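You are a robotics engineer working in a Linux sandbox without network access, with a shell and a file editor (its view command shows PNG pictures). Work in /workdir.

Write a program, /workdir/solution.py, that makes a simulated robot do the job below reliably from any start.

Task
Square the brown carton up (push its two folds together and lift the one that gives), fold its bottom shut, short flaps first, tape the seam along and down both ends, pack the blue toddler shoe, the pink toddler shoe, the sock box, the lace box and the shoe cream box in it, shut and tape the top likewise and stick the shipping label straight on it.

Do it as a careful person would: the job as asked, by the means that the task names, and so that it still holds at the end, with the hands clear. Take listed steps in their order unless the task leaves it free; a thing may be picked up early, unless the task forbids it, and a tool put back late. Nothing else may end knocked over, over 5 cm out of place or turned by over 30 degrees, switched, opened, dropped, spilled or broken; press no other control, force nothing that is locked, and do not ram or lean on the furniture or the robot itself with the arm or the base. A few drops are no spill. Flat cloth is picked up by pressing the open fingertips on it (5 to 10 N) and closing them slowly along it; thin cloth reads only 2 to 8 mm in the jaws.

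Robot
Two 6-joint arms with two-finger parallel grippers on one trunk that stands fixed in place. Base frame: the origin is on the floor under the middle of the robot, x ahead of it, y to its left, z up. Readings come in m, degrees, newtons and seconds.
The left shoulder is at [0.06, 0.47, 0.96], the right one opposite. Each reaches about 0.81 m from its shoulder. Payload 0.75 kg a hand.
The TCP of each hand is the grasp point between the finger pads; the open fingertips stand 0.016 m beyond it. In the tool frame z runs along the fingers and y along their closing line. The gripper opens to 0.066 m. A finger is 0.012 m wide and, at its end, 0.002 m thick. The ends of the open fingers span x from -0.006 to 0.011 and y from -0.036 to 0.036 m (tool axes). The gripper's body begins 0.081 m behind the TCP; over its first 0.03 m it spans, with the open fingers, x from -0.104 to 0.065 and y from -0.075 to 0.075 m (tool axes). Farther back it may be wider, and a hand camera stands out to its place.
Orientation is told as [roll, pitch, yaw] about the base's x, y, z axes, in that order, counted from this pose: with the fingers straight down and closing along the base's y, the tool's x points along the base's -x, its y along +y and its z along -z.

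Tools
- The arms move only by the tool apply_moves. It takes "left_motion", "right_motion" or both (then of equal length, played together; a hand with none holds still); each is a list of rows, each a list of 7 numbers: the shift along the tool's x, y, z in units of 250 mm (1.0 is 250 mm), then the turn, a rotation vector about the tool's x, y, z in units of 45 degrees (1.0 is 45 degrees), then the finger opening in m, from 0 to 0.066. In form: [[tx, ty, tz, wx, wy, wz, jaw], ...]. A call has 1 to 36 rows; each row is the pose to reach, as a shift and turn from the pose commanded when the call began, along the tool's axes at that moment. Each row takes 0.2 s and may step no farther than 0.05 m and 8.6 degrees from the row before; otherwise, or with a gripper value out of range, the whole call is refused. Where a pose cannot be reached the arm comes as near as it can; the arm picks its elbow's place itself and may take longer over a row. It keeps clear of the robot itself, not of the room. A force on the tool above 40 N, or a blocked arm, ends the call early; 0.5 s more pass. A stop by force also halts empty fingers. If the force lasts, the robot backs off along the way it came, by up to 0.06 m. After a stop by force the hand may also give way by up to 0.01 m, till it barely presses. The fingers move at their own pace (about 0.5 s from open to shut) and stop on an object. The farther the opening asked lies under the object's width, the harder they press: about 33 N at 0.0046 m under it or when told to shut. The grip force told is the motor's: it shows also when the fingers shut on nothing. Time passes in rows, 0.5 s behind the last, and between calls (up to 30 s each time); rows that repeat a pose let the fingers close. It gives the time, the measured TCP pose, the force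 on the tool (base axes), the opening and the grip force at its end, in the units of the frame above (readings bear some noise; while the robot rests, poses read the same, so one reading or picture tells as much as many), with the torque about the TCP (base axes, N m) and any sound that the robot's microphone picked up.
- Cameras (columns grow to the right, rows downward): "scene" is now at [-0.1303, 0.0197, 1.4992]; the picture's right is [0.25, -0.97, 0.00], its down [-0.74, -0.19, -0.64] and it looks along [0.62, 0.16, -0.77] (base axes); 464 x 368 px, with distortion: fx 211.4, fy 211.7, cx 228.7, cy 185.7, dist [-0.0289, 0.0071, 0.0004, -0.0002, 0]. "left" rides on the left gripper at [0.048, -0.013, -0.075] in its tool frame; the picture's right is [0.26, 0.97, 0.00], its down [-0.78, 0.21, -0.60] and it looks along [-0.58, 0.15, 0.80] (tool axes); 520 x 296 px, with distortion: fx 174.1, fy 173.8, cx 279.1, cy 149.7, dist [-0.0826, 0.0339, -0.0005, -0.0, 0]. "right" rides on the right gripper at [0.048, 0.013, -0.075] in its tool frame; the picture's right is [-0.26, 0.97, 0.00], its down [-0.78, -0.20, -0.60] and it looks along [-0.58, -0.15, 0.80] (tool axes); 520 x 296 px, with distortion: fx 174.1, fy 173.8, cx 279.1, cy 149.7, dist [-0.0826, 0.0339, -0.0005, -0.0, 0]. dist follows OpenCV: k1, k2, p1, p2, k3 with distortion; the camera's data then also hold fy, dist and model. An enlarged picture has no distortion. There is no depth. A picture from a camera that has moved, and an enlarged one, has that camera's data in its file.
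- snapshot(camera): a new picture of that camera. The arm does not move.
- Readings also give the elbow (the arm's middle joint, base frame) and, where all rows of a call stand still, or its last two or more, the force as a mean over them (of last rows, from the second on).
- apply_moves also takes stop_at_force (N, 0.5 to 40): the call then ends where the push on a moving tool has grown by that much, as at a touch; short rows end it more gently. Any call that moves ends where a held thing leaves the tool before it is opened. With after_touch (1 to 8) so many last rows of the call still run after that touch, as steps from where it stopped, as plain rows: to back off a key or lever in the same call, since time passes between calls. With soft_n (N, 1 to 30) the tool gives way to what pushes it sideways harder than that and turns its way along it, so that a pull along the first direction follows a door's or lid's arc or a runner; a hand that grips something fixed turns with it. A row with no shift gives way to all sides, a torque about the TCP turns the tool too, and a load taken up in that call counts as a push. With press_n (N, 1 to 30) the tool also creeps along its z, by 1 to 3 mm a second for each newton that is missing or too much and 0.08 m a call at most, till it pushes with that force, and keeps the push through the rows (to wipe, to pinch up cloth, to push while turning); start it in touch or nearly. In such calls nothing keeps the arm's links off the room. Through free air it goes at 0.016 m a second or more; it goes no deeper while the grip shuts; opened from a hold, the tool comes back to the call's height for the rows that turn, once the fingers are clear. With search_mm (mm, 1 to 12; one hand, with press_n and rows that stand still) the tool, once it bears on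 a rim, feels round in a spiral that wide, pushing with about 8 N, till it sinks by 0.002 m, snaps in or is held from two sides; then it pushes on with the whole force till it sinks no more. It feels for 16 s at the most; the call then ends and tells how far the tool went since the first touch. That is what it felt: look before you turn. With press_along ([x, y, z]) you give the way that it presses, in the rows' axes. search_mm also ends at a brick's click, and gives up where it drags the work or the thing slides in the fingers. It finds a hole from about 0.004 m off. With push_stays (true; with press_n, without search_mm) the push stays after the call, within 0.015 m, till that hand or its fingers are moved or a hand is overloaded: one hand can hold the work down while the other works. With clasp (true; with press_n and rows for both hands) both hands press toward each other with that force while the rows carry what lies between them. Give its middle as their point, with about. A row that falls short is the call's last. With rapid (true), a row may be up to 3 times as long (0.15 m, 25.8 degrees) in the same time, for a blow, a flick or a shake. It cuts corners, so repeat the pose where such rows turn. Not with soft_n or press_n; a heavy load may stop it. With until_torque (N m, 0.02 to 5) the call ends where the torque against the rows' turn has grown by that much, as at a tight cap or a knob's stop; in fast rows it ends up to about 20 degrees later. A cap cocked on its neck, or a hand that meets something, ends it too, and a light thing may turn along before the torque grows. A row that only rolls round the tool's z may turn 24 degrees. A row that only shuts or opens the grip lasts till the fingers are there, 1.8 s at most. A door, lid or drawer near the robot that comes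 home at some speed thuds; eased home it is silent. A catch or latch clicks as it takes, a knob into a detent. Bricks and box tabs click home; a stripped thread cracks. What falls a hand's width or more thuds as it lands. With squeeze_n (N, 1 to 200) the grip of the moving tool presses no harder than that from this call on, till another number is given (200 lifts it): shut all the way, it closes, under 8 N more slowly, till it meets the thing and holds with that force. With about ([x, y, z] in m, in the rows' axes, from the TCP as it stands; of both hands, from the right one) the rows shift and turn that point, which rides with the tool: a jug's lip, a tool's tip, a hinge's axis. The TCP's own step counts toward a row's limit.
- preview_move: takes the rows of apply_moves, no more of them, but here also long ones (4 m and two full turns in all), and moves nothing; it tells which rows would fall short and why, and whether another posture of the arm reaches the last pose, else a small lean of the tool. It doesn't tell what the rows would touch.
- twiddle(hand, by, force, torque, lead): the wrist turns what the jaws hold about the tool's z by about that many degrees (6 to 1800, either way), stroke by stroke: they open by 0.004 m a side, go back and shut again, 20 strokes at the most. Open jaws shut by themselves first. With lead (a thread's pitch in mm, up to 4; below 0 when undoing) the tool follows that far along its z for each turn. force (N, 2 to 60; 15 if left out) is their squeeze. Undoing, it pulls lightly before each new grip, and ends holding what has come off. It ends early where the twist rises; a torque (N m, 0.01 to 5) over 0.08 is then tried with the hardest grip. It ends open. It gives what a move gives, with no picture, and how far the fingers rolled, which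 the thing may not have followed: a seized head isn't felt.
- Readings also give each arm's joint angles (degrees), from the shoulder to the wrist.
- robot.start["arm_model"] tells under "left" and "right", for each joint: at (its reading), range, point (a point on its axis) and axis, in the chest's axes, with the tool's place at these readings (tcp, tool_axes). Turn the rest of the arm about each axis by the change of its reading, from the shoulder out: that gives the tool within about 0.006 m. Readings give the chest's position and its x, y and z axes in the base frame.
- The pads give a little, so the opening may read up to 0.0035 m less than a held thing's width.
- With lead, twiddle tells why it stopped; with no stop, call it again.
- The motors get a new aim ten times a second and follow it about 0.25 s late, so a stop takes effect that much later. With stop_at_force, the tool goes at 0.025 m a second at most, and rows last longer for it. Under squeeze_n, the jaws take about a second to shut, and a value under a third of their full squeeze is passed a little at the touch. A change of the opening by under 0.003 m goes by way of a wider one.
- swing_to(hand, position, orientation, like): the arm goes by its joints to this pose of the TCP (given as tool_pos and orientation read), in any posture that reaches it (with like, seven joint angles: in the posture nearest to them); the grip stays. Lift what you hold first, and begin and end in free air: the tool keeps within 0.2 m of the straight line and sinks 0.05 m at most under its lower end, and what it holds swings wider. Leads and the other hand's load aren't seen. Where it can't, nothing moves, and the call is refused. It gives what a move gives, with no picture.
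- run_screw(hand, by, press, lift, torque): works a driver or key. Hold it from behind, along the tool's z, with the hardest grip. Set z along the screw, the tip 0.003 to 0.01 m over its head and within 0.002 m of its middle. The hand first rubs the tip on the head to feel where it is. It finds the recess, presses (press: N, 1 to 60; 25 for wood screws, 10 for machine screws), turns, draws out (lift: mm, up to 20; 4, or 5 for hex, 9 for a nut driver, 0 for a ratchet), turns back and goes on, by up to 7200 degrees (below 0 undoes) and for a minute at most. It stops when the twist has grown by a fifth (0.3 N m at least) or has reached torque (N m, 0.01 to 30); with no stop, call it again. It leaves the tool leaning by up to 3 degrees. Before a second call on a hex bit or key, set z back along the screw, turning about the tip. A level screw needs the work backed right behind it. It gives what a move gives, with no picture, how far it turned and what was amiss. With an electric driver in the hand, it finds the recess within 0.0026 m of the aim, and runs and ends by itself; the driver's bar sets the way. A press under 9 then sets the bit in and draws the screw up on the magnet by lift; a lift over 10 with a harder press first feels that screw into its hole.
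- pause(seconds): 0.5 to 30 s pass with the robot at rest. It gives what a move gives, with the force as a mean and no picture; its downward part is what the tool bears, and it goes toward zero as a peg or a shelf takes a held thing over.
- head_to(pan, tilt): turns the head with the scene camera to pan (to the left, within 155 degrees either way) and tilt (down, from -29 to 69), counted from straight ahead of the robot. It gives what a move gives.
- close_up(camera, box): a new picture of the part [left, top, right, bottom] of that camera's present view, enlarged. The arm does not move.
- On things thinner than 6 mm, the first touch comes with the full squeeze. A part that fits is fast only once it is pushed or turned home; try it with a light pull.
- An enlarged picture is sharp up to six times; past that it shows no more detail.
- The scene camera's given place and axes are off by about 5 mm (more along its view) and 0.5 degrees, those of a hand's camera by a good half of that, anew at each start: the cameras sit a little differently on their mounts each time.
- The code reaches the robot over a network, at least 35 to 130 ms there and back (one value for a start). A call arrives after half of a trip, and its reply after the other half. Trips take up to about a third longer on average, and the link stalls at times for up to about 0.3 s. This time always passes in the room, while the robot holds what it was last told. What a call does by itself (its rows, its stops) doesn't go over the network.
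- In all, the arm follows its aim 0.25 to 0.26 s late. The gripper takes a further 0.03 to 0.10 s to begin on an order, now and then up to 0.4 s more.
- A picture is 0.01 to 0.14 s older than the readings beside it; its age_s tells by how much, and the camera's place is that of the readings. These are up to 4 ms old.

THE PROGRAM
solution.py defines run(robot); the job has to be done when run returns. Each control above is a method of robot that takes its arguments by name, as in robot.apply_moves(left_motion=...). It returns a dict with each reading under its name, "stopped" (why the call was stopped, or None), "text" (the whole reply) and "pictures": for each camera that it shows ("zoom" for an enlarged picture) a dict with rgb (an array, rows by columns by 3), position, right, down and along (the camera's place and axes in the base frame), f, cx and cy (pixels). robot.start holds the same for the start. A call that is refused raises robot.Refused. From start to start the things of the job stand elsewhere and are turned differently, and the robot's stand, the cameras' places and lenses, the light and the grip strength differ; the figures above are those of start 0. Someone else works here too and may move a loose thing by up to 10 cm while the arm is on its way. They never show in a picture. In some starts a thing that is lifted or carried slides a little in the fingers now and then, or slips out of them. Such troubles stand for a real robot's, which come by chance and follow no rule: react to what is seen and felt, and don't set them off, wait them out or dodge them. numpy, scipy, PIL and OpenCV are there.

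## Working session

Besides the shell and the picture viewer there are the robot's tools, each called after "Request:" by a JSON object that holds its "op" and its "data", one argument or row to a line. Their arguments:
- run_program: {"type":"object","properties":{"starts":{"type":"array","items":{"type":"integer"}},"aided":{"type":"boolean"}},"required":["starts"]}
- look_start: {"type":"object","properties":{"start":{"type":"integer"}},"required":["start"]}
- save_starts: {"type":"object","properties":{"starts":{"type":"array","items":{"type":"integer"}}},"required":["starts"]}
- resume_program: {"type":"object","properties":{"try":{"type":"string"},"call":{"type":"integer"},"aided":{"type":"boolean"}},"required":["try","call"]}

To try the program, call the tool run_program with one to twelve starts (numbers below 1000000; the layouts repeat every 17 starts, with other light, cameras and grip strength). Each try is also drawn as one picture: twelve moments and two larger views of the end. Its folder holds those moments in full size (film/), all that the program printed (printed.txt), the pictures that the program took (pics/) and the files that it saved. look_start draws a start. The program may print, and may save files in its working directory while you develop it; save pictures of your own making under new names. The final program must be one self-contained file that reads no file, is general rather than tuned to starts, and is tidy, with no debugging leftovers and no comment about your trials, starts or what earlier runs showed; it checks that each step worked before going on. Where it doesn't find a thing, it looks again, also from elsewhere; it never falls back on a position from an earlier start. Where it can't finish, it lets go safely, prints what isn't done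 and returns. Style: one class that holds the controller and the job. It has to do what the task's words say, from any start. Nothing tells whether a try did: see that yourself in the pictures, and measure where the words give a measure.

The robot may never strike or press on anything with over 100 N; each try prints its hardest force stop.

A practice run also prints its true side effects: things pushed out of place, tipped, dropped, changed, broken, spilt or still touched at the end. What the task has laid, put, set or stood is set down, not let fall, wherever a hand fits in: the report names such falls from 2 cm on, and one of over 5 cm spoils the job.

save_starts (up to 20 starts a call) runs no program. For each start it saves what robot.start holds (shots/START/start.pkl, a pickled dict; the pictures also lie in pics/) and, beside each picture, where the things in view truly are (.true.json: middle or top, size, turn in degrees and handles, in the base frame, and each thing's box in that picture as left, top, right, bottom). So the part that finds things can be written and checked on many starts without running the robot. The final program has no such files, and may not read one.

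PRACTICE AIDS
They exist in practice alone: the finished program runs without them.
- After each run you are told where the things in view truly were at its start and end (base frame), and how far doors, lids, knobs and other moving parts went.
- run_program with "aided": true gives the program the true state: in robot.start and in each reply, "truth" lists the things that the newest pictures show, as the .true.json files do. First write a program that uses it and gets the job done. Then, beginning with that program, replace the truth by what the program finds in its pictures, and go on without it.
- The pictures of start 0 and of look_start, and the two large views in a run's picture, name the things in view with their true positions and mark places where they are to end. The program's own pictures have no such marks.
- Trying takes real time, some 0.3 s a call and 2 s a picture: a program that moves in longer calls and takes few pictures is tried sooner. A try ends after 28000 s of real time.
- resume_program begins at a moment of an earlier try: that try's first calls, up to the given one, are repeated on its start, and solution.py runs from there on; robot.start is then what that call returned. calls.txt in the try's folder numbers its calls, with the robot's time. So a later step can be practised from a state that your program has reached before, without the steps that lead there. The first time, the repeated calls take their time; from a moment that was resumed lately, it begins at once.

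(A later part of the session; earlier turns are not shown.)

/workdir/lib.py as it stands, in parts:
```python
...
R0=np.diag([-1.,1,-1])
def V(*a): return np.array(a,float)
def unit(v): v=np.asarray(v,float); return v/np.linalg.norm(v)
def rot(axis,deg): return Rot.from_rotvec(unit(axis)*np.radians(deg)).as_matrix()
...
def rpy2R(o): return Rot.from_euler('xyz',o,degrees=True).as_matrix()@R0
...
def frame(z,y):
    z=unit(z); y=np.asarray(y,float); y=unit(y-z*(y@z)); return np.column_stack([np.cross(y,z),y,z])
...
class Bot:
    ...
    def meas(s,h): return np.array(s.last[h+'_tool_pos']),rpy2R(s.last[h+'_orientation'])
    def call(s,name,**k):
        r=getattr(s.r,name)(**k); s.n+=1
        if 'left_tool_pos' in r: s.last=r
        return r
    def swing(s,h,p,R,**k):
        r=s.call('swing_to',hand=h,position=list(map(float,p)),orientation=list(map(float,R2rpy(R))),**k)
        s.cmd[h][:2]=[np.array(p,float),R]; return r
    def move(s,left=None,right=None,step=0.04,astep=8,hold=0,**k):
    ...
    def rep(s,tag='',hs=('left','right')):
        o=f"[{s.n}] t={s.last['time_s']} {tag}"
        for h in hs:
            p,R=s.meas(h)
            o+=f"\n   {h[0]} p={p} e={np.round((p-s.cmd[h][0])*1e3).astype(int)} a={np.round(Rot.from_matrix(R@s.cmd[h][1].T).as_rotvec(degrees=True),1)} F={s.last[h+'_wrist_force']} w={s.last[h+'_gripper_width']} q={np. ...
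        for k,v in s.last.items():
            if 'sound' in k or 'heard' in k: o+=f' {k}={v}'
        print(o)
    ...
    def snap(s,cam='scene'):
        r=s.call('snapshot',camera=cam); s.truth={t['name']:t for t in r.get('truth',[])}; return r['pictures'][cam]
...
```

View /workdir/pics/a.png

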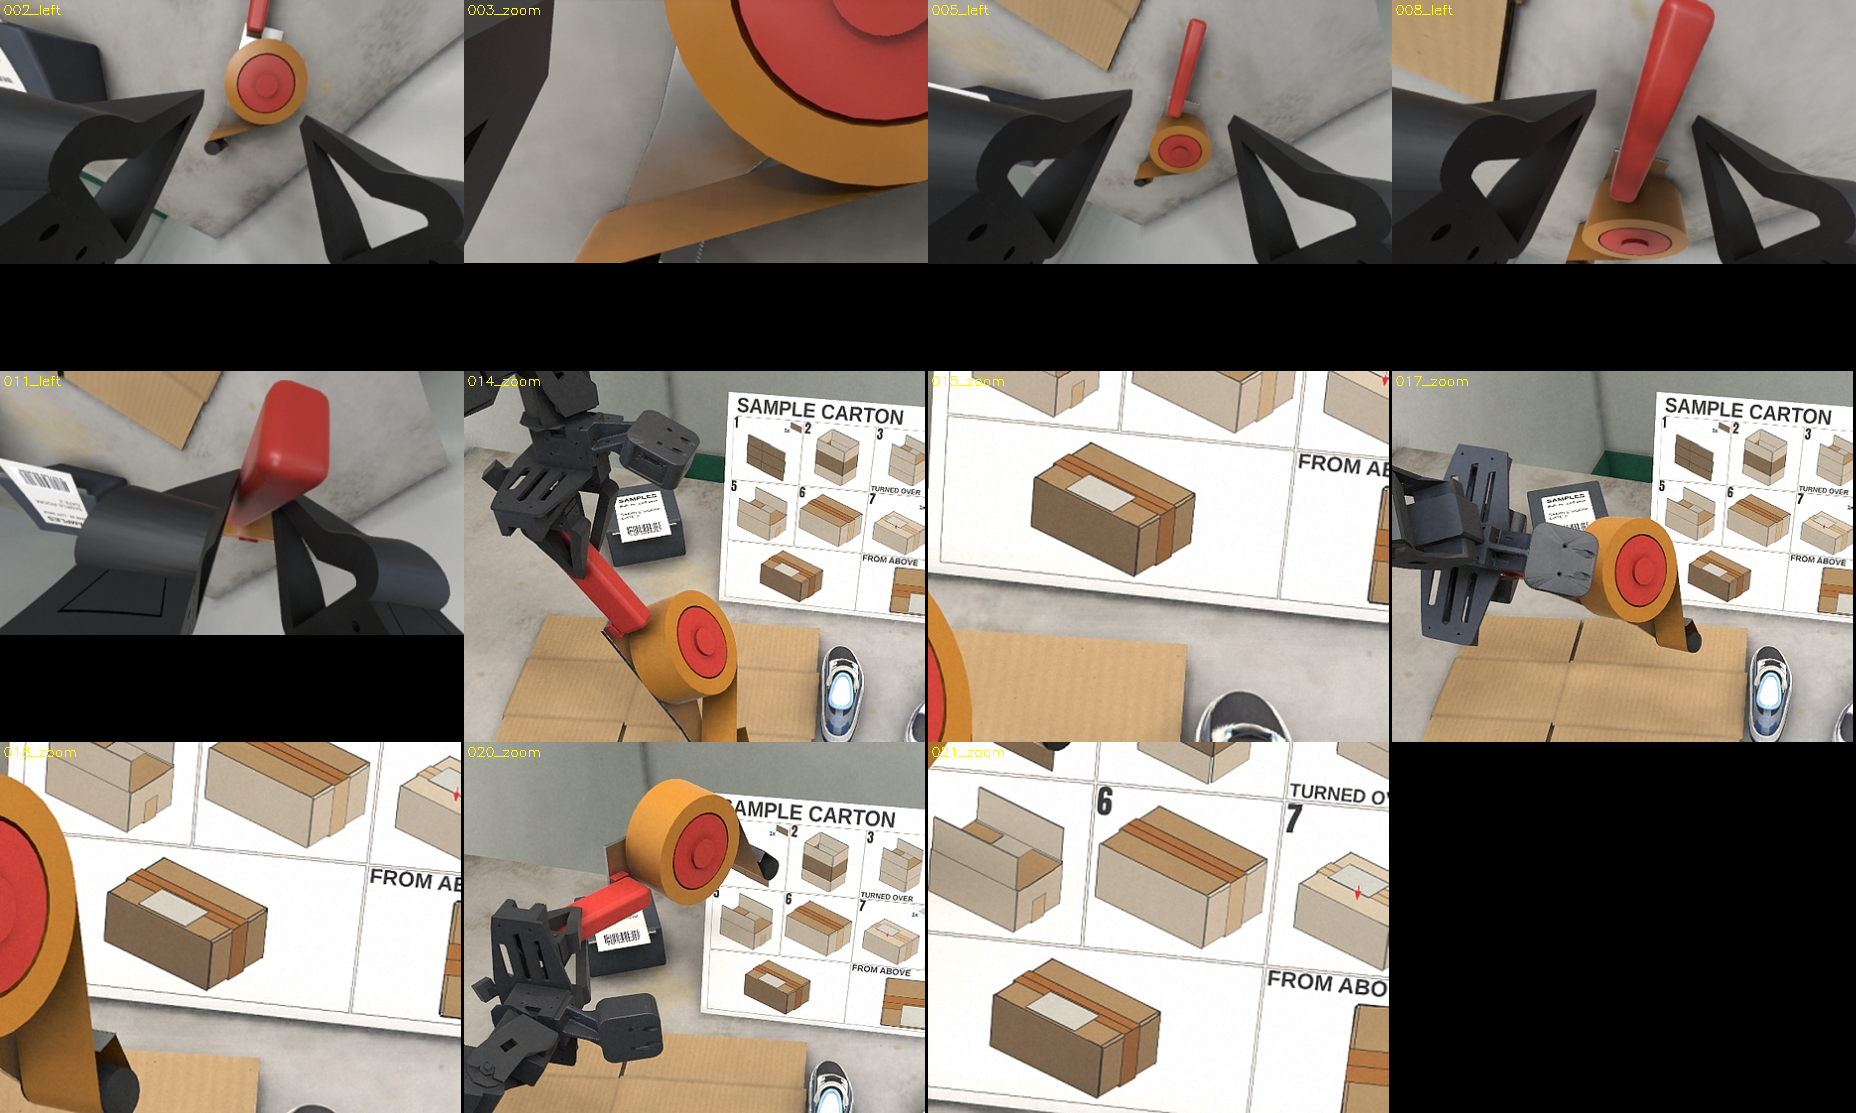

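```bash
cd /workdir; cat > solution.py <<'E'
import sys, os, time
sys.path.insert(0,'/workdir')
from lib import *
def run(robot):
    b=Bot(robot); b.cmd['left'][2]=0
    b.sc=b.snap()
    def nose():
        b.snap(); t=b.truth['red tape gun']; print(t); c=V(*t['centre']); h=V(*t['handles'][0]); return c,c+unit(c-h)*0.13
    for R,p in ((rot(Y,35)@rpy2R([0,0,-180+20]),V(0.33,0.25,1.15)),(rot(Y,-0)@rpy2R([0,0,-160]),V(0.4,0.25,1.15)),(rot(Y,70)@rpy2R([0,0,-160]),V(0.3,0.25,1.2))):
        b.move(left=(p,R),step=0.03); b.rep('',['left'])
        c,n=nose(); b.at(c,0.42); b.at(n,0.2)
E
```

```text
(no output)
```

Request:
{"op": "resume_program", "data": {
  "try": "005_start0",
  "call": 11,
  "aided": true
}}

```text
start 0: the program ran to its end; ended at 21 s after 13 calls; force stops 0; side effects: pk gun is still touched; picture: runs/006_start0/film.png
truly, at the start (base frame, m): blue toddler shoe middle [0.463, 0.081, 0.781], turned 6.0 degrees; brown carton inside top [0.348, 0.396, 0.828], turned -81.0 degrees; pink toddler shoe middle [0.462, -0.056, 0.781], turned 153.0 degrees; sock box middle [0.281, -0.082, 0.756], turned -96.0 degrees; lace box middle [0.292, 0.024, 0.752], turned -105.0 degrees; shoe cream box middle [0.337, -0.174, 0.757], turned -76.0 degrees; shipping label middle [0.694, 0.45, 0.815], turned -61.0 degrees; brown carton left bottom flap middle [0.298, 0.429, 0.749], turned to 0.0 degrees (shut 90.0, open 0.0); brown carton front bottom flap middle [0.3, 0.389, 0.742], turned to 0.0 degrees (shut 90.0, open 0.0); brown carton left wall middle [0.391, 0.443, 0.749], turned to 2.0 degrees (shut 90.0, open 0.0); brown carton left top flap middle [0.485, 0.458, 0.749], turned to 0.0 degrees (shut 90.0, open 0.0); brown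 carton back bottom flap middle [0.325, 0.221, 0.752], turned to 0.0 degrees (shut 90.0, open 0.0); brown carton front top flap middle [0.495, 0.419, 0.742], turned to 0.0 degrees (shut 90.0, open 0.0); brown carton back wall middle [0.423, 0.236, 0.752], turned to 178.0 degrees (shut 90.0, open 0.0); brown carton back top flap middle [0.521, 0.251, 0.752], turned to 0.0 degrees (shut 90.0, open 0.0)
truly, at the end (base frame, m): blue toddler shoe middle [0.463, 0.081, 0.781], turned 6.0 degrees; brown carton inside top [0.347, 0.394, 0.828], turned -81.0 degrees; pink toddler shoe middle [0.462, -0.056, 0.781], turned 153.0 degrees; sock box middle [0.281, -0.082, 0.756], turned -96.0 degrees; lace box middle [0.292, 0.024, 0.752], turned -105.0 degrees; shoe cream box middle [0.337, -0.174, 0.757], turned -76.0 degrees; shipping label middle [0.694, 0.45, 0.815], turned -61.0 degrees; red tape gun middle [0.325, 0.243, 1.057], turned -167.0 degrees; brown carton back bottom flap middle [0.324, 0.218, 0.752], turned to 0.0 degrees (shut 90.0, open 0.0); brown carton back wall middle [0.422, 0.234, 0.752], turned to 178.0 degrees (shut 90.0, open 0.0); brown carton front bottom flap middle [0.298, 0.386, 0.742], turned to 0.0 degrees (shut 90.0, open 0.0); brown carton back top flap middle [0.52, 0.249, 0.752], turned to 0.0 degrees (shut 90.0, open 0.0); brown carton left bottom flap middle [0.296, 0.427, 0.749], turned to 0.0 degrees (shut 90.0, open 0.0); brown carton left wall middle [0.39, 0.441, 0.749], turned to 2.0 degrees (shut 90.0, open 0.0)
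truly, parts that move: brown carton left bottom flap turns from 90 (shut) to 0 (open) degrees: 0 at the start, 0 to 0 on the way, 0 at the end; brown carton front bottom flap turns from 90 (shut) to 0 (open) degrees: 0 at the start, 0 to 0 on the way, 0 at the end; brown carton left wall turns from 90 (shut) to 0 (open) degrees: 2 at the start, 2 to 2 on the way, 2 at the end; brown carton left top flap turns from 90 (shut) to 0 (open) degrees: 0 at the start, 0 to 0.2 on the way, 0.2 at the end; brown carton back bottom flap turns from 90 (shut) to 0 (open) degrees: 0 at the start, 0 to 0 on the way, 0 at the end; brown carton front top flap turns from 90 (shut) to 0 (open) degrees: 0 at the start, 0 to 0 on the way, 0 at the end; brown carton back wall turns from 90 (shut) to 0 (open) degrees: 178 at the start, 178 to 178 on the way, 178 at the end; brown carton back top flap turns from 90 (shut) to 0 (open) degrees: 0 at the start, 0 to 0 on the way, 0 at the end
[2] t=17.5 
   l p=[0.323 0.258 1.138] e=[ -7   8 -12] a=[ 4.4 -7.  13.3] F=[-5.8, 2.7, -7.8] w=0.0217 q=[  30   11    0   65   20  125 -108]
{'name': 'red tape gun', 'centre': [0.273, 0.232, 1.047], 'size': [0.307, 0.125, 0.058], 'yaw': -167.0, 'tilt': 58, 'foot_top_z': [0.894, 1.201], 'handles': [[0.316, 0.259, 1.128]]}
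[6] t=19.2 
   l p=[0.395 0.272 1.141] e=[-6 22 -9] a=[ 4.4 -5.4 13.5] F=[5.1, -4.2, -0.4] w=0.0217 q=[  34    7    0   65   -7  106 -114]
{'name': 'red tape gun', 'centre': [0.402, 0.261, 1.031], 'size': [0.307, 0.125, 0.058], 'yaw': 154.0, 'tilt': 89, 'foot_top_z': [0.876, 1.186], 'handles': [[0.395, 0.275, 1.125]]}
[10] t=20.7 
   l p=[0.356 0.263 1.159] e=[ 56  13 -41] a=[  9.  -53.6  10.5] F=[-4.6, 2.5, -9.2] w=0.0217 q=[  30   14    0   54   10  125 -111]
{'name': 'red tape gun', 'centre': [0.325, 0.243, 1.057], 'size': [0.307, 0.125, 0.058], 'yaw': -167.0, 'tilt': 69, 'foot_top_z': [0.897, 1.217], 'handles': [[0.351, 0.266, 1.145]]}
```

```bash
cd /workdir; python3 mont.py - 3 560 'g:pics/*zoom.png'
```

```text
/workdir/runs/006_start0 6 (896, 1680, 3)
```

View /workdir/pics/a.png

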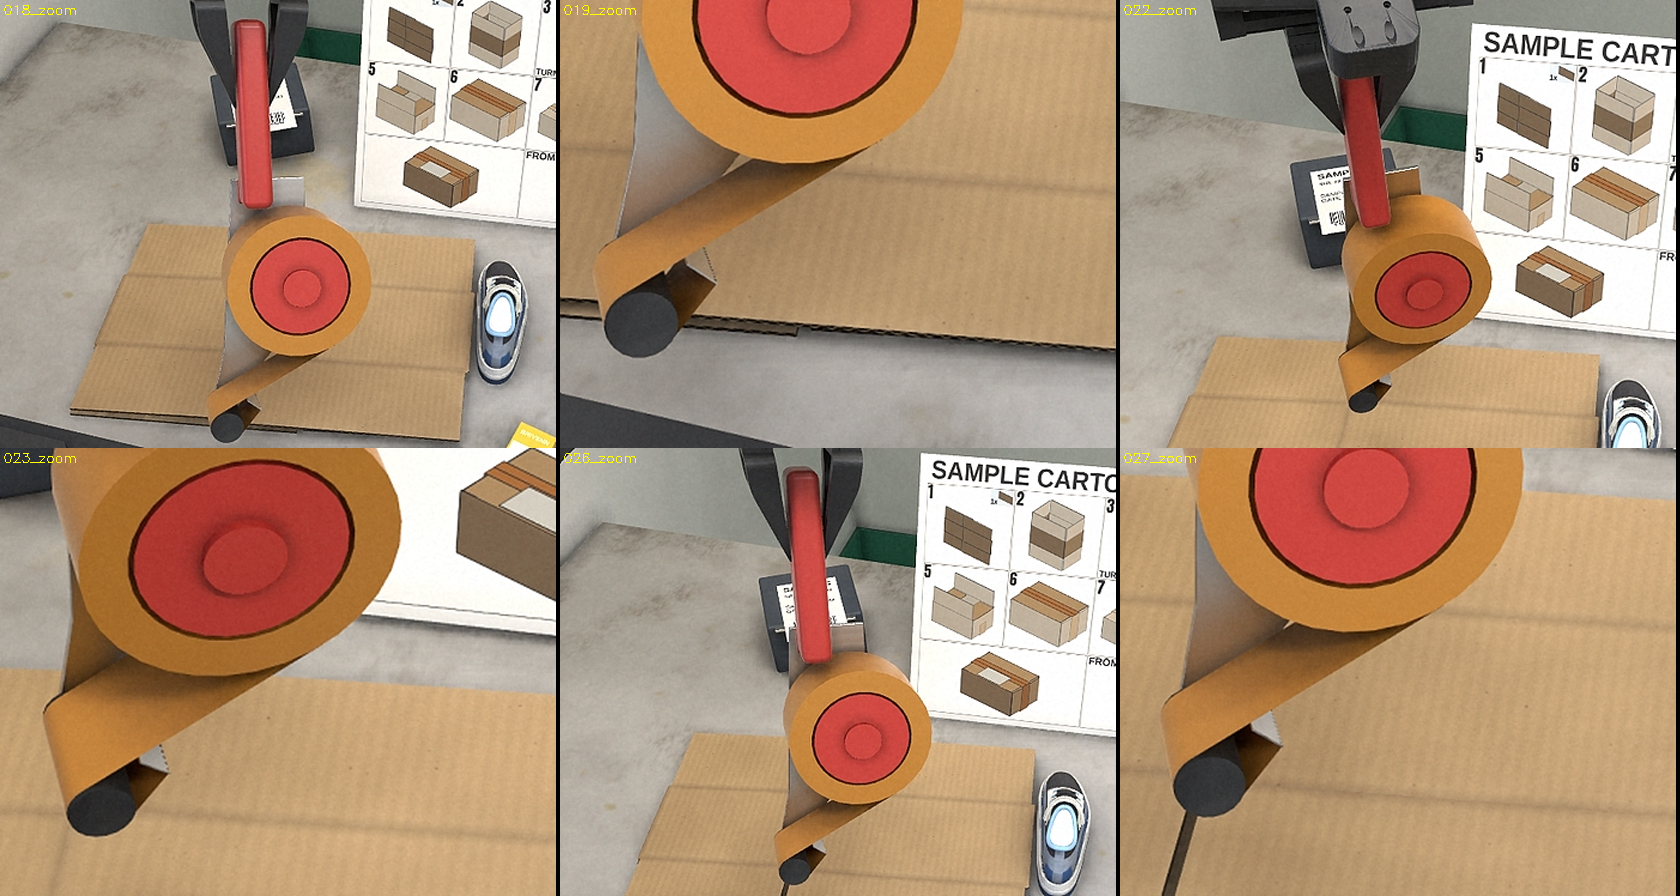

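```bash
cd /workdir; cat >> lib.py <<'E'
LIM=np.array([[-175,175],[-104,70],[2,178],[-175,175],[-105,126],[-175,175.]])
def ik(h,p,R,flip=False):
    g=1 if h=='left' else -1
    w=np.asarray(p)-0.2*R[:,2]-V(0.06,0.47*g,0.96)
    a=np.degrees(np.arctan2(w[1],w[0])); r=np.hypot(w[0],w[1]); d=np.hypot(r,w[2])
    if d>0.6058: return None
    A=np.degrees(np.arccos((0.3059**2+d*d-0.09)/(2*0.3059*d))); E=np.degrees(np.arccos((0.3059**2+0.09-d*d)/(2*0.3059*0.3)))
    up=np.degrees(np.arctan2(r,w[2]))-A; q2=up-11.31; fore=up+180-E-90; q4=fore+90-q2
    M=(rot(Z,a)@rot(Y,fore)).T@R@(rot(Y,90).T@R0).T
    q5,q6,q7=Rot.from_matrix(M).as_euler('XYX',degrees=True)
    if flip: q5,q6,q7=(q5+360)%360-180,-q6,(q7+360)%360-180
    return V(-g*a,q2,q4,-g*q5,q6,-g*q7)
def margin(q): return -99 if q is None else min((q-LIM[:,0]).min(),(LIM[:,1]-q).min())
def tru(b,pic=None):
    T=b.truth; o=[]
    for n,t in sorted(T.items()):
        if 'now' in t: o.append(''.join(w[0] for w in n.split()[2:])+f"={t['now']:.0f}")
    for n in ('brown carton','brown carton inside','red tape gun'):
        if n in T: o.append(f"{n.split()[-1]} {T[n].get('centre',T[n].get('top'))} y{T[n]['yaw']:.0f} t{T[n].get('tilt')}")
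    print('   T',' '.join(o))
def loadpic(f):
    import json
    p=json.load(open(f[:-4]+'.json')); p={k:(np.array(v) if isinstance(v,list) else v) for k,v in p.items()}; p['rgb']=cv2.imread(f)[...,::-1].copy(); return p
E
python3 -c "
from lib import *
print(ik('left',[0.3288, 0.3992, 1.0431],rpy2R([0.1,1,0])), ik('right',[0.4087, -0.5683, 1.0288],rpy2R([0.4,1.6,-0.2])))
print(ik('left',V(0.4,0.2,0.95),frame(-Y,X)))
p=loadpic('runs/006_start0/pics/018_zoom.png'); print({k:v for k,v in p.items() if k!='rgb'})
"
cat > solution.py <<'E'
import sys, os, time
sys.path.insert(0,'/workdir')
from lib import *
def tip(p,R,j=0): return (np.array(p)-0.016*R[:,2],R,j)
def run(robot):
    b=Bot(robot); t0=time.time()
    C=V(0.45,0.07,0.8)
    def see(tag): b.rep(tag); b.at(C,0.65); tru(b)
    x=0.455
    RL=frame(V(0,-0.3,-1),X); RR=frame(V(0,1,-1),-X)
    b.move(left=tip((x,0.275,0.8),RL,0.03),right=tip((x,-0.185,0.8),RR,0.03))
    b.move(left=tip((x,0.275,0.742),RL,0.03),right=tip((x,-0.185,0.742),RR,0.03),step=0.015); see('down')
    b.move(left=tip((x,0.262,0.742),RL,0.03),right=tip((x,-0.155,0.742),RR,0.03),step=0.005); see('push')
    def arc(a,r=0.155): return tip((x,0.003-r*np.cos(np.radians(a)),0.742+r*np.sin(np.radians(a))),RR,0.03)
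    b.move(right=[arc(a) for a in range(0,31,3)],step=0.01); see('30')
    b.move(right=[arc(a) for a in range(30,91,5)],step=0.02); see('90')
    b.move(right=[arc(a) for a in range(90,39,-5)],step=0.02); see('back')
    b.call('pause',seconds=10); see('wait')
    b.move(right=[arc(a) for a in range(40,121,5)],step=0.02); see('120')
    b.move(right=[arc(a) for a in range(120,39,-5)],step=0.02); see('back')
    print(time.time()-t0)
E
```

```text
[ 14.644 -14.634 108.9     0.156  86.727  14.633] [-15.72    1.816  93.768  -0.043  86.065 -15.511]
[  11.634   26.105  121.377   99.849   83.777 -148.018]
{'position': array([-0.13 ,  0.02 ,  1.499]), 'right': array([ 0.249, -0.969,  0.   ]), 'down': array([-0.744, -0.191, -0.641]), 'along': array([ 0.62 ,  0.159, -0.768]), 'f': 705.0, 'cx': 352.5, 'cy': 246.6, 'age_s': 0.082}
```

Request:
{"op": "run_program", "data": {
  "starts": [14],
  "aided": true
}}

```text
start 14: the program ran to its end; ended at 35 s after 17 calls; force stops 0; side effects: none; picture: runs/007_start14/film.png
truly, at the start (base frame, m): blue toddler shoe middle [0.444, -0.457, 0.781], turned 1.0 degrees; brown carton inside top [0.405, 0.13, 0.828], turned -90.0 degrees; pink toddler shoe middle [0.594, -0.331, 0.781], turned -108.0 degrees; sock box middle [0.459, -0.301, 0.756], turned 68.0 degrees; lace box middle [0.327, -0.352, 0.752], turned -81.0 degrees; shoe cream box middle [0.485, -0.392, 0.757], turned -89.0 degrees; shipping label middle [0.685, 0.235, 0.815], turned -90.0 degrees; brown carton back bottom flap middle [0.356, -0.04, 0.752], turned to 0.0 degrees (shut 90.0, open 0.0); brown carton front bottom flap middle [0.356, 0.13, 0.742], turned to 0.0 degrees (shut 90.0, open 0.0); brown carton right wall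 middle [0.455, -0.08, 0.745], turned to 2.0 degrees (shut 90.0, open 0.0); brown carton right bottom flap middle [0.36, -0.08, 0.745], turned to -0.0 degrees (shut 90.0, open 0.0); brown carton left bottom flap middle [0.36, 0.17, 0.749], turned to 0.0 degrees (shut 90.0, open 0.0); brown carton back wall middle [0.455, -0.04, 0.752], turned to 178.0 degrees (shut 90.0, open 0.0); brown carton left wall middle [0.455, 0.17, 0.749], turned to 2.0 degrees (shut 90.0, open 0.0); brown carton back top flap middle [0.554, -0.04, 0.752], turned to 0.0 degrees (shut 90.0, open 0.0); brown carton front top flap middle [0.554, 0.13, 0.742], turned to 0.0 degrees (shut 90.0, open 0.0)
truly, at the end (base frame, m): brown carton middle [0.488, 0.196, 0.742], turned -84.0 degrees; blue toddler shoe middle [0.444, -0.457, 0.781], turned 1.0 degrees; brown carton inside top [0.438, 0.191, 0.828], turned -84.0 degrees; pink toddler shoe middle [0.594, -0.331, 0.781], turned -108.0 degrees; sock box middle [0.464, -0.28, 0.756], turned 67.0 degrees; lace box middle [0.327, -0.352, 0.752], turned -81.0 degrees; shoe cream box middle [0.485, -0.392, 0.757], turned -89.0 degrees; shipping label middle [0.685, 0.235, 0.815], turned -90.0 degrees; red tape gun middle [0.474, 0.411, 0.769], turned 10.0 degrees; brown carton left wall middle [0.484, 0.236, 0.749], turned to 2.0 degrees (shut 90.0, open 0.0); brown carton left top flap middle [0.578, 0.245, 0.748], turned to 0.2 degrees (shut 90.0, open 0.0); brown carton left bottom flap middle [0.389, 0.226, 0.748], turned to 0.2 degrees (shut 90.0, open 0.0); brown carton right bottom flap middle [0.414, -0.023, 0.745], turned to -0.0 degrees (shut 90.0, open 0.0); brown carton right wall middle [0.509, -0.013, 0.745], turned to 2.0 degrees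 (shut 90.0, open 0.0); brown carton front top flap middle [0.586, 0.206, 0.742], turned to 0.1 degrees (shut 90.0, open 0.0); brown carton front bottom flap middle [0.389, 0.186, 0.742], turned to 0.1 degrees (shut 90.0, open 0.0)
truly, parts that move: brown carton back bottom flap turns from 90 (shut) to 0 (open) degrees: 0 at the start, 0 to 0.4 on the way, 0.4 at the end; brown carton front bottom flap turns from 90 (shut) to 0 (open) degrees: 0 at the start, 0 to 0.1 on the way, 0.1 at the end; brown carton right wall turns from 90 (shut) to 0 (open) degrees: 2 at the start, 2 to 5.1 on the way, 2 at the end; brown carton right bottom flap turns from 90 (shut) to 0 (open) degrees: -0 at the start, -0 to -0 on the way, -0 at the end; brown carton left bottom flap turns from 90 (shut) to 0 (open) degrees: 0 at the start, 0 to 0.2 on the way, 0.2 at the end; brown carton back wall turns from 90 (shut) to 0 (open) degrees: 178 at the start, 174.9 to 178 on the way, 178 at the end; brown carton left wall turns from 90 (shut) to 0 (open) degrees: 2 at the start, 2 to 5.1 on the way, 2 at the end; brown carton back top flap turns from 90 (shut) to 0 (open) degrees: 0 at the start, 0 to 0 on the way, 0 at the end
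] e=[  8 -19 -12] a=[-1.2  1.  -1.7] F=[0.1, -7.7, -2.5] w=0.03 q=[  23   35    0   99   63   45 -111]
   T bw=178 fbf=0 ftf=0 lbf=0 ltf=0 lw=2 rbf=-0 rw=2 inside [0.407, 0.155, 0.845] y-90 tNone gun [0.474, 0.409, 0.769] y10 t0
STOP 8 stopped in row 12 (right hand): the arm was blocked (hand on something outside); the commanded pose is now the measured one
[8] t=12.5 90
   l p=[0.466 0.301 0.756] e=[11 35 -1] a=[0.5 0.6 3.5] F=[-1.4, 1.3, 0.0] w=0.03 q=[ 16  35   0 104  25  39 -90]
   r p=[ 0.511 -0.113  0.899] e=[0 0 0] a=[0. 0. 0.] F=[5.8, 1.0, -1.5] w=0.03 q=[ 27  34   0  83  50  47 -86]
   T bw=178 fbf=0 ftf=0 lbf=0 ltf=0 lw=2 rbf=-0 rw=2 inside [0.428, 0.2, 0.864] y-85 tNone gun [0.474, 0.409, 0.769] y10 t0
STOP 10 stopped in row 8 (right hand): the arm was blocked (hand on something outside); the commanded pose is now the measured one
[10] t=14.8 back
   l p=[0.474 0.329 0.756] e=[19 62 -1] a=[1.5 0.3 5. ] F=[-2.2, 0.6, 2.0] w=0.03 q=[ 12  35   0 104  23  40 -90]
   r p=[ 0.516 -0.077  0.922] e=[0 0 0] a=[0. 0. 0.] F=[-3.2, -2.9, -0.7] w=0.0298 q=[ 31  35   0  76  47  47 -79]
   T bw=175 lbf=0 ltf=0 lw=5 rbf=-0 rtf=-0 rw=5 carton [0.487, 0.205, 0.787] y-84 t21 inside [0.434, 0.232, 0.868] y-84 tNone gun [0.474, 0.411, 0.769] y10 t0
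[12] t=25.5 wait
   l p=[0.474 0.328 0.756] e=[19 62 -1] a=[1.4 0.4 5.1] F=[-1.0, -1.0, 0.5] w=0.03 q=[ 12  35   0 104  23  40 -90]
   r p=[ 0.517 -0.076  0.924] e=[1 0 2] a=[ 0.1 -0.2 -0.1] F=[-1.6, -1.2, 0.6] w=0.03 q=[ 31  35   0  76  47  47 -79]
   T bw=178 fbf=0 ftf=0 lbf=0 ltf=0 lw=2 rw=2 carton [0.488, 0.196, 0.742] y-84 t0 inside [0.438, 0.191, 0.828] y-84 tNone gun [0.474, 0.411, 0.769] y10 t0
[14] t=30.6 120
   l p=[0.474 0.328 0.756] e=[19 62 -1] a=[1.4 0.4 5.1] F=[-0.5, -0.3, 0.8] w=0.03 q=[ 12  35   0 104  23  40 -90]
   r p=[0.458 0.068 0.893] e=[ 3 -1  5] a=[ 0.1 -0.4 -0.6] F=[-6.3, -5.0, 0.8] w=0.03 q=[ 45  50   0  53  41  48 -65]
   T bbf=0 bw=178 fbf=0 ftf=0 lbf=0 ltf=0 lw=2 carton [0.488, 0.196, 0.742] y-84 t0 inside [0.438, 0.191, 0.828] y-84 tNone gun [0.474, 0.411, 0.769] y10 t0
[16] t=34.7 back
   l p=[0.474 0.328 0.756] e=[19 62 -1] a=[1.3 0.3 5.1] F=[-1.3, -0.7, 0.6] w=0.03 q=[ 12  35   0 103  23  40 -90]
   r p=[ 0.456 -0.119  0.857] e=[1 8 4] a=[ 0.5 -0.4 -0.1] F=[1.5, 1.6, 1.0] w=0.03 q=[  28   32    0   96   61   46 -105]
   T fbf=0 ftf=0 lbf=0 ltf=0 lw=2 rbf=-0 rw=2 carton [0.488, 0.196, 0.742] y-84 t0 inside [0.438, 0.191, 0.828] y-84 tNone gun [0.474, 0.411, 0.769] y10 t0
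52.02740287780762
```

```bash
cd /workdir; python3 mont.py - 4 400 'g:pics/*zoom.png'
```

```text
/workdir/runs/007_start14 8 (640, 1600, 3)
```

View /workdir/pics/a.png

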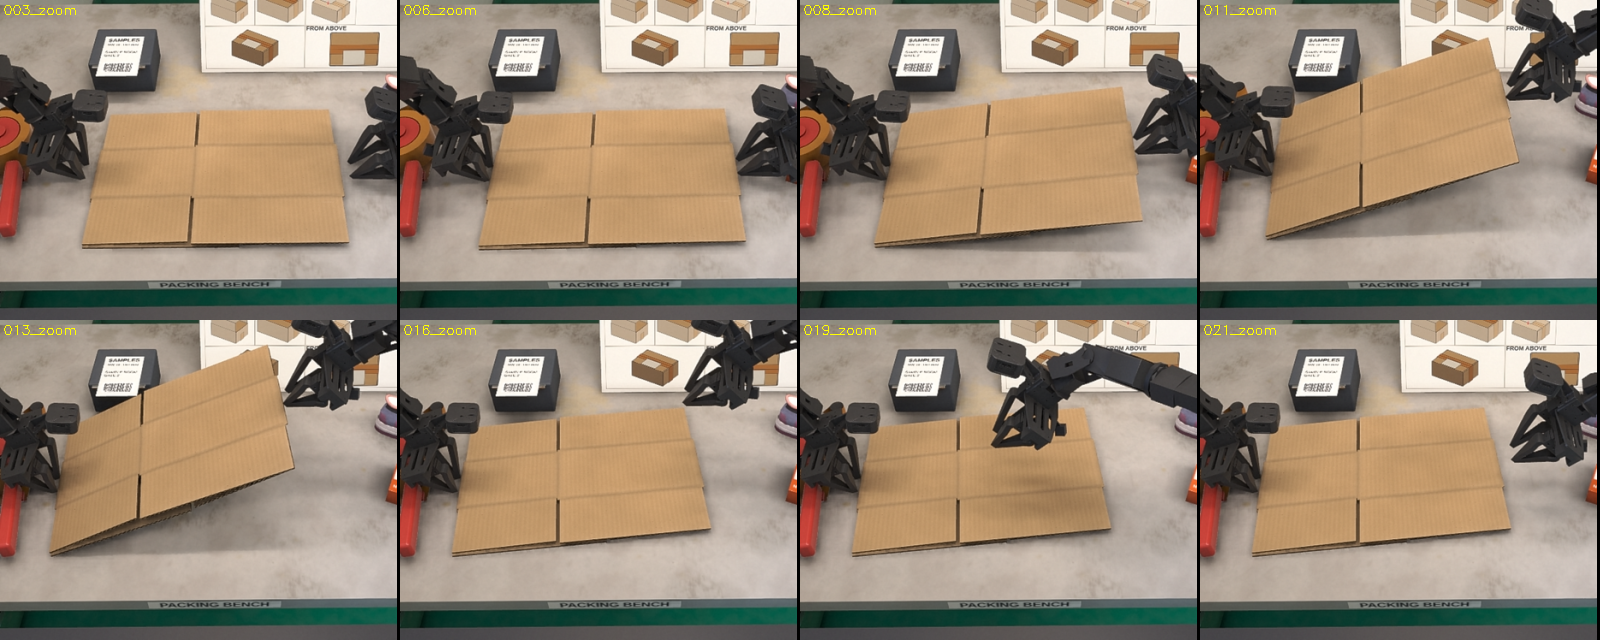

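```bash
cd /workdir; head -12 runs/007_start14/printed.txt | cut -c1-150; cat >> lib.py <<'E'
KP=V(43,265,227,78,37,10.4)
def fk(h,q,full=False):
    g=1 if h=='left' else -1
    p=V(0.06,0.47*g,0.96); R=np.eye(3); J=[]
    for a,ax,d in zip(q,(-g*Z,Y,Y,-g*X,Y,-g*X),(V(0,0,0),V(0.06,0,0.3),V(0.2,0,0),V(0.1,0,0),V(0.1,0,0),V(0.1,0,0))):
        J.append((p,R@ax)); R=R@rot(ax,a-(90 if len(J)==3 else 0)); p=p+R@d
    R=R@rot(Y,90).T@R0
    return (p,R,J) if full else (p,R)
def push(h,pose,F):
    """command that makes the hand bear on the world with F while staying at pose"""
    q=ik(h,pose[0],pose[1]); p,R,J=fk(h,q,True)
    tau=V(*[np.cross(a,p-o)@F for o,a in J])
    return (*fk(h,q+np.degrees(tau/KP)),*pose[2:])
def tip(p,R,j=0): return (np.array(p)-0.016*R[:,2],R,j)
def _rep(s,tag='',hs=('left','right')):
    o=f"[{s.n}] {tag}"
    for h in hs:
        p,R=s.meas(h); q=np.delete(s.last[h+'_joint angles'],2); qc=ik(h,*s.cmd[h][:2],q[4]<0)
        o+=f"\n  {h[0]} p={p} e={np.round((p-s.cmd[h][0])*1e3).astype(int)} dq={None if qc is None else np.round(qc-q,1)} F={s.last[h+'_wrist_force']} w={s.last[h+'_gripper_width']}"
    print(' '.join(o.split(' ')).replace('  ',' '))
Bot.rep=_rep
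E
cat > solution.py <<'E'
import sys, os, time
sys.path.insert(0,'/workdir')
from lib import *
def run(robot):
    b=Bot(robot); t0=time.time()
    C=V(0.45,0.07,0.8)
    def see(tag): b.rep(tag); b.at(C,0.65); tru(b)
    x=0.455
    RL=frame(V(0,-0.3,-1),X); RR=frame(V(0,1,-1),-X)
    b.move(left=tip((x,0.275,0.85),RL,0.04),right=tip((x,-0.185,0.85),RR,0.04))
    b.swing('left',*tip((x,0.275,0.8),RL)[:2]); b.swing('right',*tip((x,-0.185,0.8),RR)[:2])
    L=tip((x,0.258,0.742),RL,0.04)
    b.move(left=tip((x,0.275,0.742),RL,0.04),right=tip((x,-0.185,0.742),RR,0.04),step=0.015); b.rep('down')
    def arc(a,r=0.16): return tip((x,0.003-r*np.cos(np.radians(a)),0.742+r*np.sin(np.radians(a))),RR,0.04)
    b.move(left=L,right=arc(0),step=0.005); b.rep('push')
    for f,a in ((4,4),(8,8),(12,10),(16,12)):
        b.move(left=push('left',L,-f*Y),right=push('right',arc(a),f*Y),step=0.01); see(f)
        if b.truth.get('brown carton left wall',{'now':0})['now']>15: break
    b.move(left=L,right=arc(35),step=0.01); see('35')
    b.move(right=[arc(a) for a in range(35,91,5)],step=0.02); see('90')
    b.move(right=[arc(a) for a in range(90,39,-5)],step=0.02); see('back')
    print(time.time()-t0)
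E
```

```text
[2] t=4.6 down
   l p=[0.454 0.274 0.761] e=[-1 -6  4] a=[-1.   0.1 -0. ] F=[0.6, -0.9, 1.7] w=0.03 q=[ 19  34   0 104  27  39 -92]
   r p=[ 0.456 -0.193  0.761] e=[1 3 8] a=[ 0.3 -0.1  0.1] F=[-5.5, -3.2, 10.0] w=0.03 q=[  19   42    0  103   72   45 -129]
   T bw=178 fbf=0 ftf=0 lbf=0 ltf=0 lw=2 rbf=-0 rw=2 inside [0.405, 0.13, 0.828] y-90 tNone gun [0.474, 0.409, 0.769] y10 t0
[4] t=6.5 push
   l p=[0.452 0.267 0.758] e=[-3  0  1] a=[-0.7  0.6  0.2] F=[-4.5, 3.5, 2.0] w=0.03 q=[ 20  35   0 104  27  39 -90]
   r p=[ 0.462 -0.173  0.761] e=[ 7 -7  8] a=[ 0.3 -0.7 -0.6] F=[-5.4, -6.8, 10.7] w=0.03 q=[  21   43    0  100   72   44 -127]
   T btf=0 bw=178 ftf=0 lbf=0 ltf=0 lw=2 rbf=-0 rw=2 inside [0.404, 0.135, 0.829] y-89 tNone gun [0.474, 0.409, 0.769] y10 t0
[6] t=9.5 30
   l p=[0.455 0.272 0.758] e=[0 5 0] a=[-0.5  0.5  0.7] F=[-3.2, 5.7, 2.4] w=0.03 q=[ 19  35   0 104  26  39 -90]
   r p=[ 0.463 -0.162  0.819] e=[  8 -19 -12] a=[-1.2  1.  -1.7] F=[0.1, -7.7, -2.5] w=0.03 q=[  23   35    0   99   63   45 -111]
   T bw=178 fbf=0 ftf=0 lbf=0 ltf=0 lw=2 rbf=-0 rw=2 inside [0.407, 0.155, 0.845] y-90 tNone gun [0.474, 0.409, 0.769] y10 t0
```

Request:
{"op": "run_program", "data": {
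  "starts": [14],
  "aided": true
}}

```text
start 14: the program ran to its end; ended at 22 s after 19 calls; force stops 0; side effects: pk carton left is still touched; picture: runs/008_start14/film.png
truly, at the start (base frame, m): blue toddler shoe middle [0.444, -0.457, 0.781], turned 1.0 degrees; brown carton inside top [0.405, 0.13, 0.828], turned -90.0 degrees; pink toddler shoe middle [0.594, -0.331, 0.781], turned -108.0 degrees; sock box middle [0.459, -0.301, 0.756], turned 68.0 degrees; lace box middle [0.327, -0.352, 0.752], turned -81.0 degrees; shoe cream box middle [0.485, -0.392, 0.757], turned -89.0 degrees; shipping label middle [0.685, 0.235, 0.815], turned -90.0 degrees; brown carton back bottom flap middle [0.356, -0.04, 0.752], turned to 0.0 degrees (shut 90.0, open 0.0); brown carton front bottom flap middle [0.356, 0.13, 0.742], turned to 0.0 degrees (shut 90.0, open 0.0); brown carton right wall middle [0.455, -0.08, 0.745], turned to 2.0 degrees (shut 90.0, open 0.0); brown carton right bottom flap middle [0.36, -0.08, 0.745], turned to -0.0 degrees (shut 90.0, open 0.0); brown carton left bottom flap middle [0.36, 0.17, 0.749], turned to 0.0 degrees (shut 90.0, open 0.0); brown carton back wall middle [0.455, -0.04, 0.752], turned to 178.0 degrees (shut 90.0, open 0.0); brown carton left wall middle [0.455, 0.17, 0.749], turned to 2.0 degrees (shut 90.0, open 0.0); brown carton back top flap middle [0.554, -0.04, 0.752], turned to 0.0 degrees (shut 90.0, open 0.0); brown carton front top flap middle [0.554, 0.13, 0.742], turned to 0.0 degrees (shut 90.0, open 0.0)
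truly, at the end (base frame, m): brown carton middle [0.461, 0.135, 0.742], turned -91.0 degrees; blue toddler shoe middle [0.444, -0.457, 0.781], turned 1.0 degrees; brown carton inside top [0.412, 0.136, 0.828], turned -91.0 degrees; pink toddler shoe middle [0.594, -0.331, 0.781], turned -108.0 degrees; sock box middle [0.464, -0.272, 0.756], turned 68.0 degrees; lace box middle [0.327, -0.352, 0.752], turned -81.0 degrees; shoe cream box middle [0.485, -0.392, 0.757], turned -89.0 degrees; shipping label middle [0.685, 0.235, 0.815], turned -90.0 degrees; brown carton left wall middle [0.462, 0.175, 0.749], turned to 2.0 degrees (shut 90.0, open 0.0); brown carton left bottom flap middle [0.367, 0.177, 0.749], turned to 0.0 degrees (shut 90.0, open 0.0); brown carton left top flap middle [0.557, 0.173, 0.749], turned to 0.0 degrees (shut 90.0, open 0.0); brown carton back wall middle [0.458, -0.035, 0.752], turned to 178.0 degrees (shut 90.0, open 0.0); red tape gun middle [0.474, 0.409, 0.769], turned 10.0 degrees; brown carton right bottom flap middle [0.362, -0.073, 0.745], turned to -0.0 degrees (shut 90.0, open 0.0); brown carton right top flap middle [0.552, -0.077, 0.745], turned to -0.0 degrees (shut 90.0, open 0.0); brown carton front bottom flap middle [0.362, 0.137, 0.742], turned to 0.1 degrees (shut 90.0, open 0.0)
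truly, parts that move: brown carton back bottom flap turns from 90 (shut) to 0 (open) degrees: 0 at the start, 0 to 0 on the way, 0 at the end; brown carton front bottom flap turns from 90 (shut) to 0 (open) degrees: 0 at the start, 0 to 0.1 on the way, 0.1 at the end; brown carton right wall turns from 90 (shut) to 0 (open) degrees: 2 at the start, 2 to 2 on the way, 2 at the end; brown carton right bottom flap turns from 90 (shut) to 0 (open) degrees: -0 at the start, -0 to -0 on the way, -0 at the end; brown carton left bottom flap turns from 90 (shut) to 0 (open) degrees: 0 at the start, 0 to 0 on the way, 0 at the end; brown carton back wall turns from 90 (shut) to 0 (open) degrees: 178 at the start, 178 to 178 on the way, 178 at the end; brown carton left wall turns from 90 (shut) to 0 (open) degrees: 2 at the start, 2 to 2 on the way, 2 at the end; brown carton back top flap turns from 90 (shut) to 0 (open) degrees: 0 at the start, 0 to 0 on the way, 0 at the end
5 -0.6 -0.7] F=[-4.7, 11.4, 11.1] w=0.0393
 r p=[ 0.452 -0.166 0.761] e=[ 9 -14 -6] dq=[ 1.8 -0.8 0.2 0.2 0.3 0.2] F=[2.3, -3.2, 2.3] w=0.0401
   T btf=0 bw=178 fbf=0 lbf=0 ltf=0 lw=2 rbf=-0 rw=2 inside [0.41, 0.146, 0.829] y-93 tNone gun [0.474, 0.409, 0.769] y10 t0
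[8] 8
 l p=[0.455 0.273 0.756] e=[14 41 -4] dq=[ 5.2 -0.1 -0.6 1.7 -0.3 0.2] F=[-1.9, 17.2, 13.0] w=0.0393
 r p=[ 0.447 -0.165 0.761] e=[ 15 -29 -19] dq=[ 3.6 -2. -0.  0.7 1. -0.2] F=[3.7, -10.2, -2.6] w=0.0401
   T bw=178 fbf=0 ftf=0 lbf=0 ltf=0 lw=2 rbf=-0 rw=2 inside [0.408, 0.146, 0.828] y-92 tNone gun [0.474, 0.409, 0.769] y10 t0
[10] 12
 l p=[0.455 0.272 0.756] e=[22 55 -5] dq=[ 7.1 -0.2 -0.7 2.5 -0.1 0.1] F=[-1.9, 23.0, 13.6] w=0.0397
 r p=[ 0.443 -0.164 0.761] e=[ 24 -43 -26] dq=[ 5.5 -2.7 -0.2 1.1 1.2 -0.3] F=[3.9, -16.4, -3.5] w=0.0401
   T bbf=0 bw=178 fbf=0 lbf=0 ltf=0 lw=2 rbf=-0 rw=2 inside [0.409, 0.145, 0.828] y-90 tNone gun [0.474, 0.409, 0.769] y10 t0
STOP 12 stopped in row 3 (left hand): the arm was blocked (hand on something outside); the commanded pose is now the measured one
[12] 16
 l p=[0.455 0.273 0.756] e=[0 0 0] dq=[-0. -0.  0.  0.1 -0. -0.1] F=[-3.2, 0.5, 0.9] w=0.0399
 r p=[ 0.442 -0.164 0.765] e=[0 0 0] dq=[ 0. -0.1 0.1 -0.1 0.  0.1] F=[-2.3, -1.5, 1.2] w=0.0399
   T bbf=0 bw=178 lbf=0 ltf=0 lw=2 rbf=-0 rw=2 carton [0.459, 0.143, 0.742] y-90 t0 inside [0.409, 0.144, 0.828] y-90 tNone gun [0.474, 0.409, 0.769] y10 t0
[14] 35
 l p=[0.456 0.265 0.759] e=[1 2 1] dq=[ 0.2 0.1 -0.  0.1 0.1 -0.3] F=[-1.2, 0.5, 1.0] w=0.0399
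 r p=[ 0.454 -0.143 0.834] e=[ -1 -4 -12] dq=[ 0.3 -1.2 0.  0.2 0.2 -0.4] F=[0.5, -0.8, -2.8] w=0.0399
   T bw=178 fbf=0 lbf=0 ltf=0 lw=2 rbf=-0 rw=2 carton [0.461, 0.135, 0.742] y-91 t0 inside [0.412, 0.136, 0.828] y-91 tNone gun [0.474, 0.409, 0.769] y10 t0
[16] 90
 l p=[0.456 0.264 0.759] e=[1 1 1] dq=[ 0.2 0.1 -0. -0.1 0.3 -0.3] F=[0.2, 0.0, 0.4] w=0.0399
 r p=[ 0.456 -0.011 0.911] e=[ 1 -2 -2] dq=[ 0.1 -0. -0.4 0.3 0.4 -0.1] F=[-4.0, -4.5, 0.0] w=0.0399
   T bbf=0 bw=178 fbf=0 ftf=0 lbf=0 ltf=0 lw=2 rw=2 inside [0.412, 0.136, 0.828] y-91 tNone gun [0.474, 0.409, 0.769] y10 t0
[18] back
 l p=[0.456 0.264 0.759] e=[1 1 1] dq=[ 0.2 0.1 -0. -0.1 0.3 -0.3] F=[-0.5, 0.5, 0.7] w=0.0399
 r p=[ 0.455 -0.129 0.856] e=[0 2 0] dq=[-0.3 -0.2 0.4 0.1 0.2 -0. ] F=[2.1, 1.8, 0.9] w=0.0399
   T bw=178 fbf=0 lbf=0 ltf=0 lw=2 rbf=-0 rw=2 carton [0.461, 0.135, 0.742] y-91 t0 inside [0.412, 0.136, 0.828] y-91 tNone gun [0.474, 0.409, 0.769] y10 t0
40.628413677215576
```

```bash
cd /workdir; python3 mont.py - 4 400 'g:pics/*zoom.png'
```

```text
/workdir/runs/008_start14 7 (640, 1600, 3)
```

View /workdir/pics/a.png

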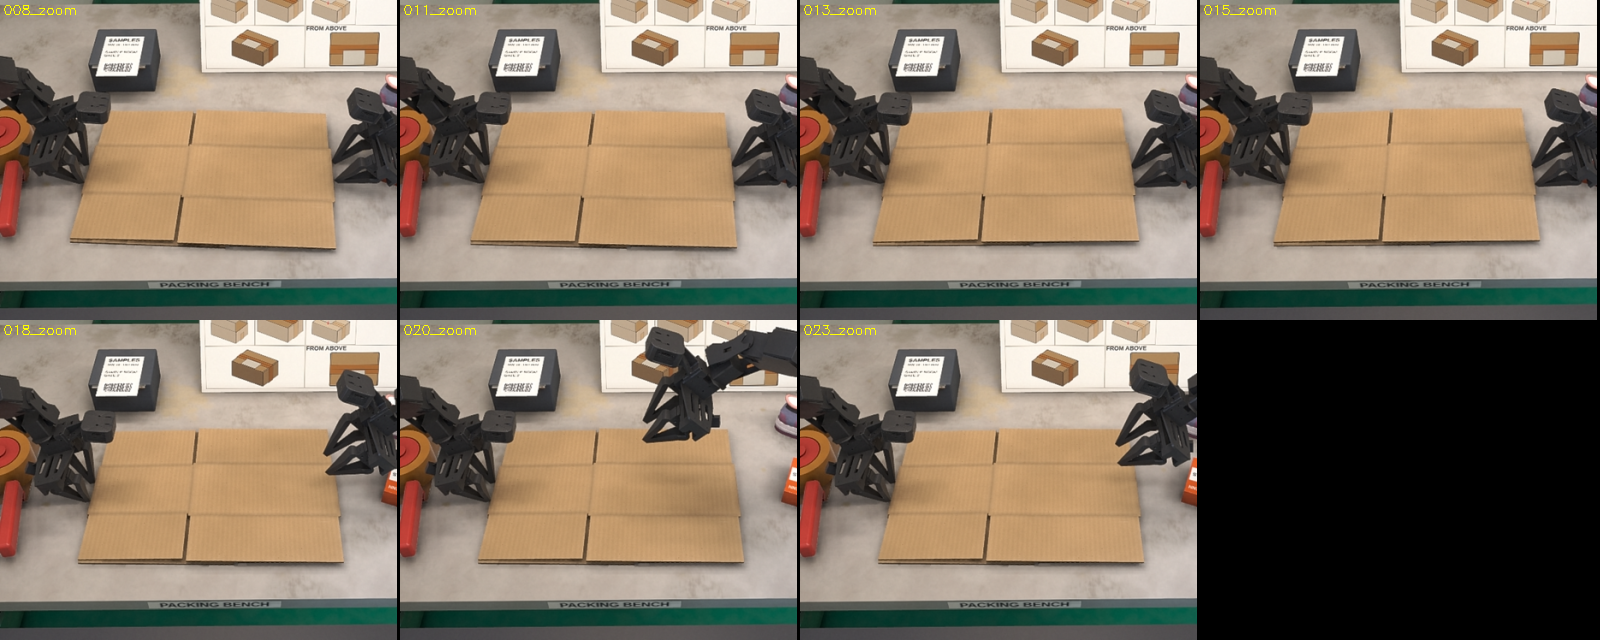

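```bash
cd /workdir; cat >> lib.py <<'E'
KP[:]=[72,70,70,60,40,15]
_mv=Bot.move
def _move(s,*a,**k):
    r=_mv(s,*a,**k)
    if r['stopped']:
        for h in s.cmd: s.cmd[h][:2]=s.meas(h)
    else:
        with open('log.pkl','ab') as f: pickle.dump((s.cmd,{k:v for k,v in r.items() if k not in('pictures','text')}),f)
    return r
Bot.move=_move
E
cat > solution.py <<'E'
import sys, os, time
sys.path.insert(0,'/workdir')
from lib import *
def run(robot):
    b=Bot(robot); t0=time.time()
    C=V(0.45,0.07,0.8)
    def see(tag): b.rep(tag); b.at(C,0.65); tru(b)
    x=0.455
    RL=frame(V(0,-0.3,-1),X); RR=frame(V(0,0.6,-1),-X)
    b.move(left=tip((x,0.275,0.85),RL,0.05),right=tip((x,-0.185,0.85),RR,0.05))
    b.swing('left',*tip((x,0.275,0.8),RL)[:2]); b.swing('right',*tip((x,-0.185,0.8),RR)[:2])
    L=tip((x,0.262,0.742),RL,0.05)
    b.move(left=tip((x,0.275,0.742),RL,0.05),right=tip((x,-0.185,0.738),RR,0.05),step=0.015); b.rep('down')
    def arc(a,r=0.165): return tip((x,0.003-r*np.cos(np.radians(a)),0.738+r*np.sin(np.radians(a))),RR,0.05)
    b.move(left=L,right=arc(0),step=0.005); b.rep('push')
    for f,a in ((5,0),(6,14),(10,14),(14,14),(18,16)):
        b.move(left=push('left',L,-f*Y),right=push('right',arc(a),f*Y),step=0.01); see(f)
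        if b.truth.get('brown carton left wall',{'now':0})['now']>15: break
    b.move(left=L,right=arc(35,0.155),step=0.01); see('35')
    b.move(right=[arc(a,0.155) for a in range(35,91,5)],step=0.02); see('90')
    b.move(right=[arc(a,0.155) for a in range(90,39,-5)],step=0.02); see('back')
    print(time.time()-t0)
E
```

```text
(no output)
```

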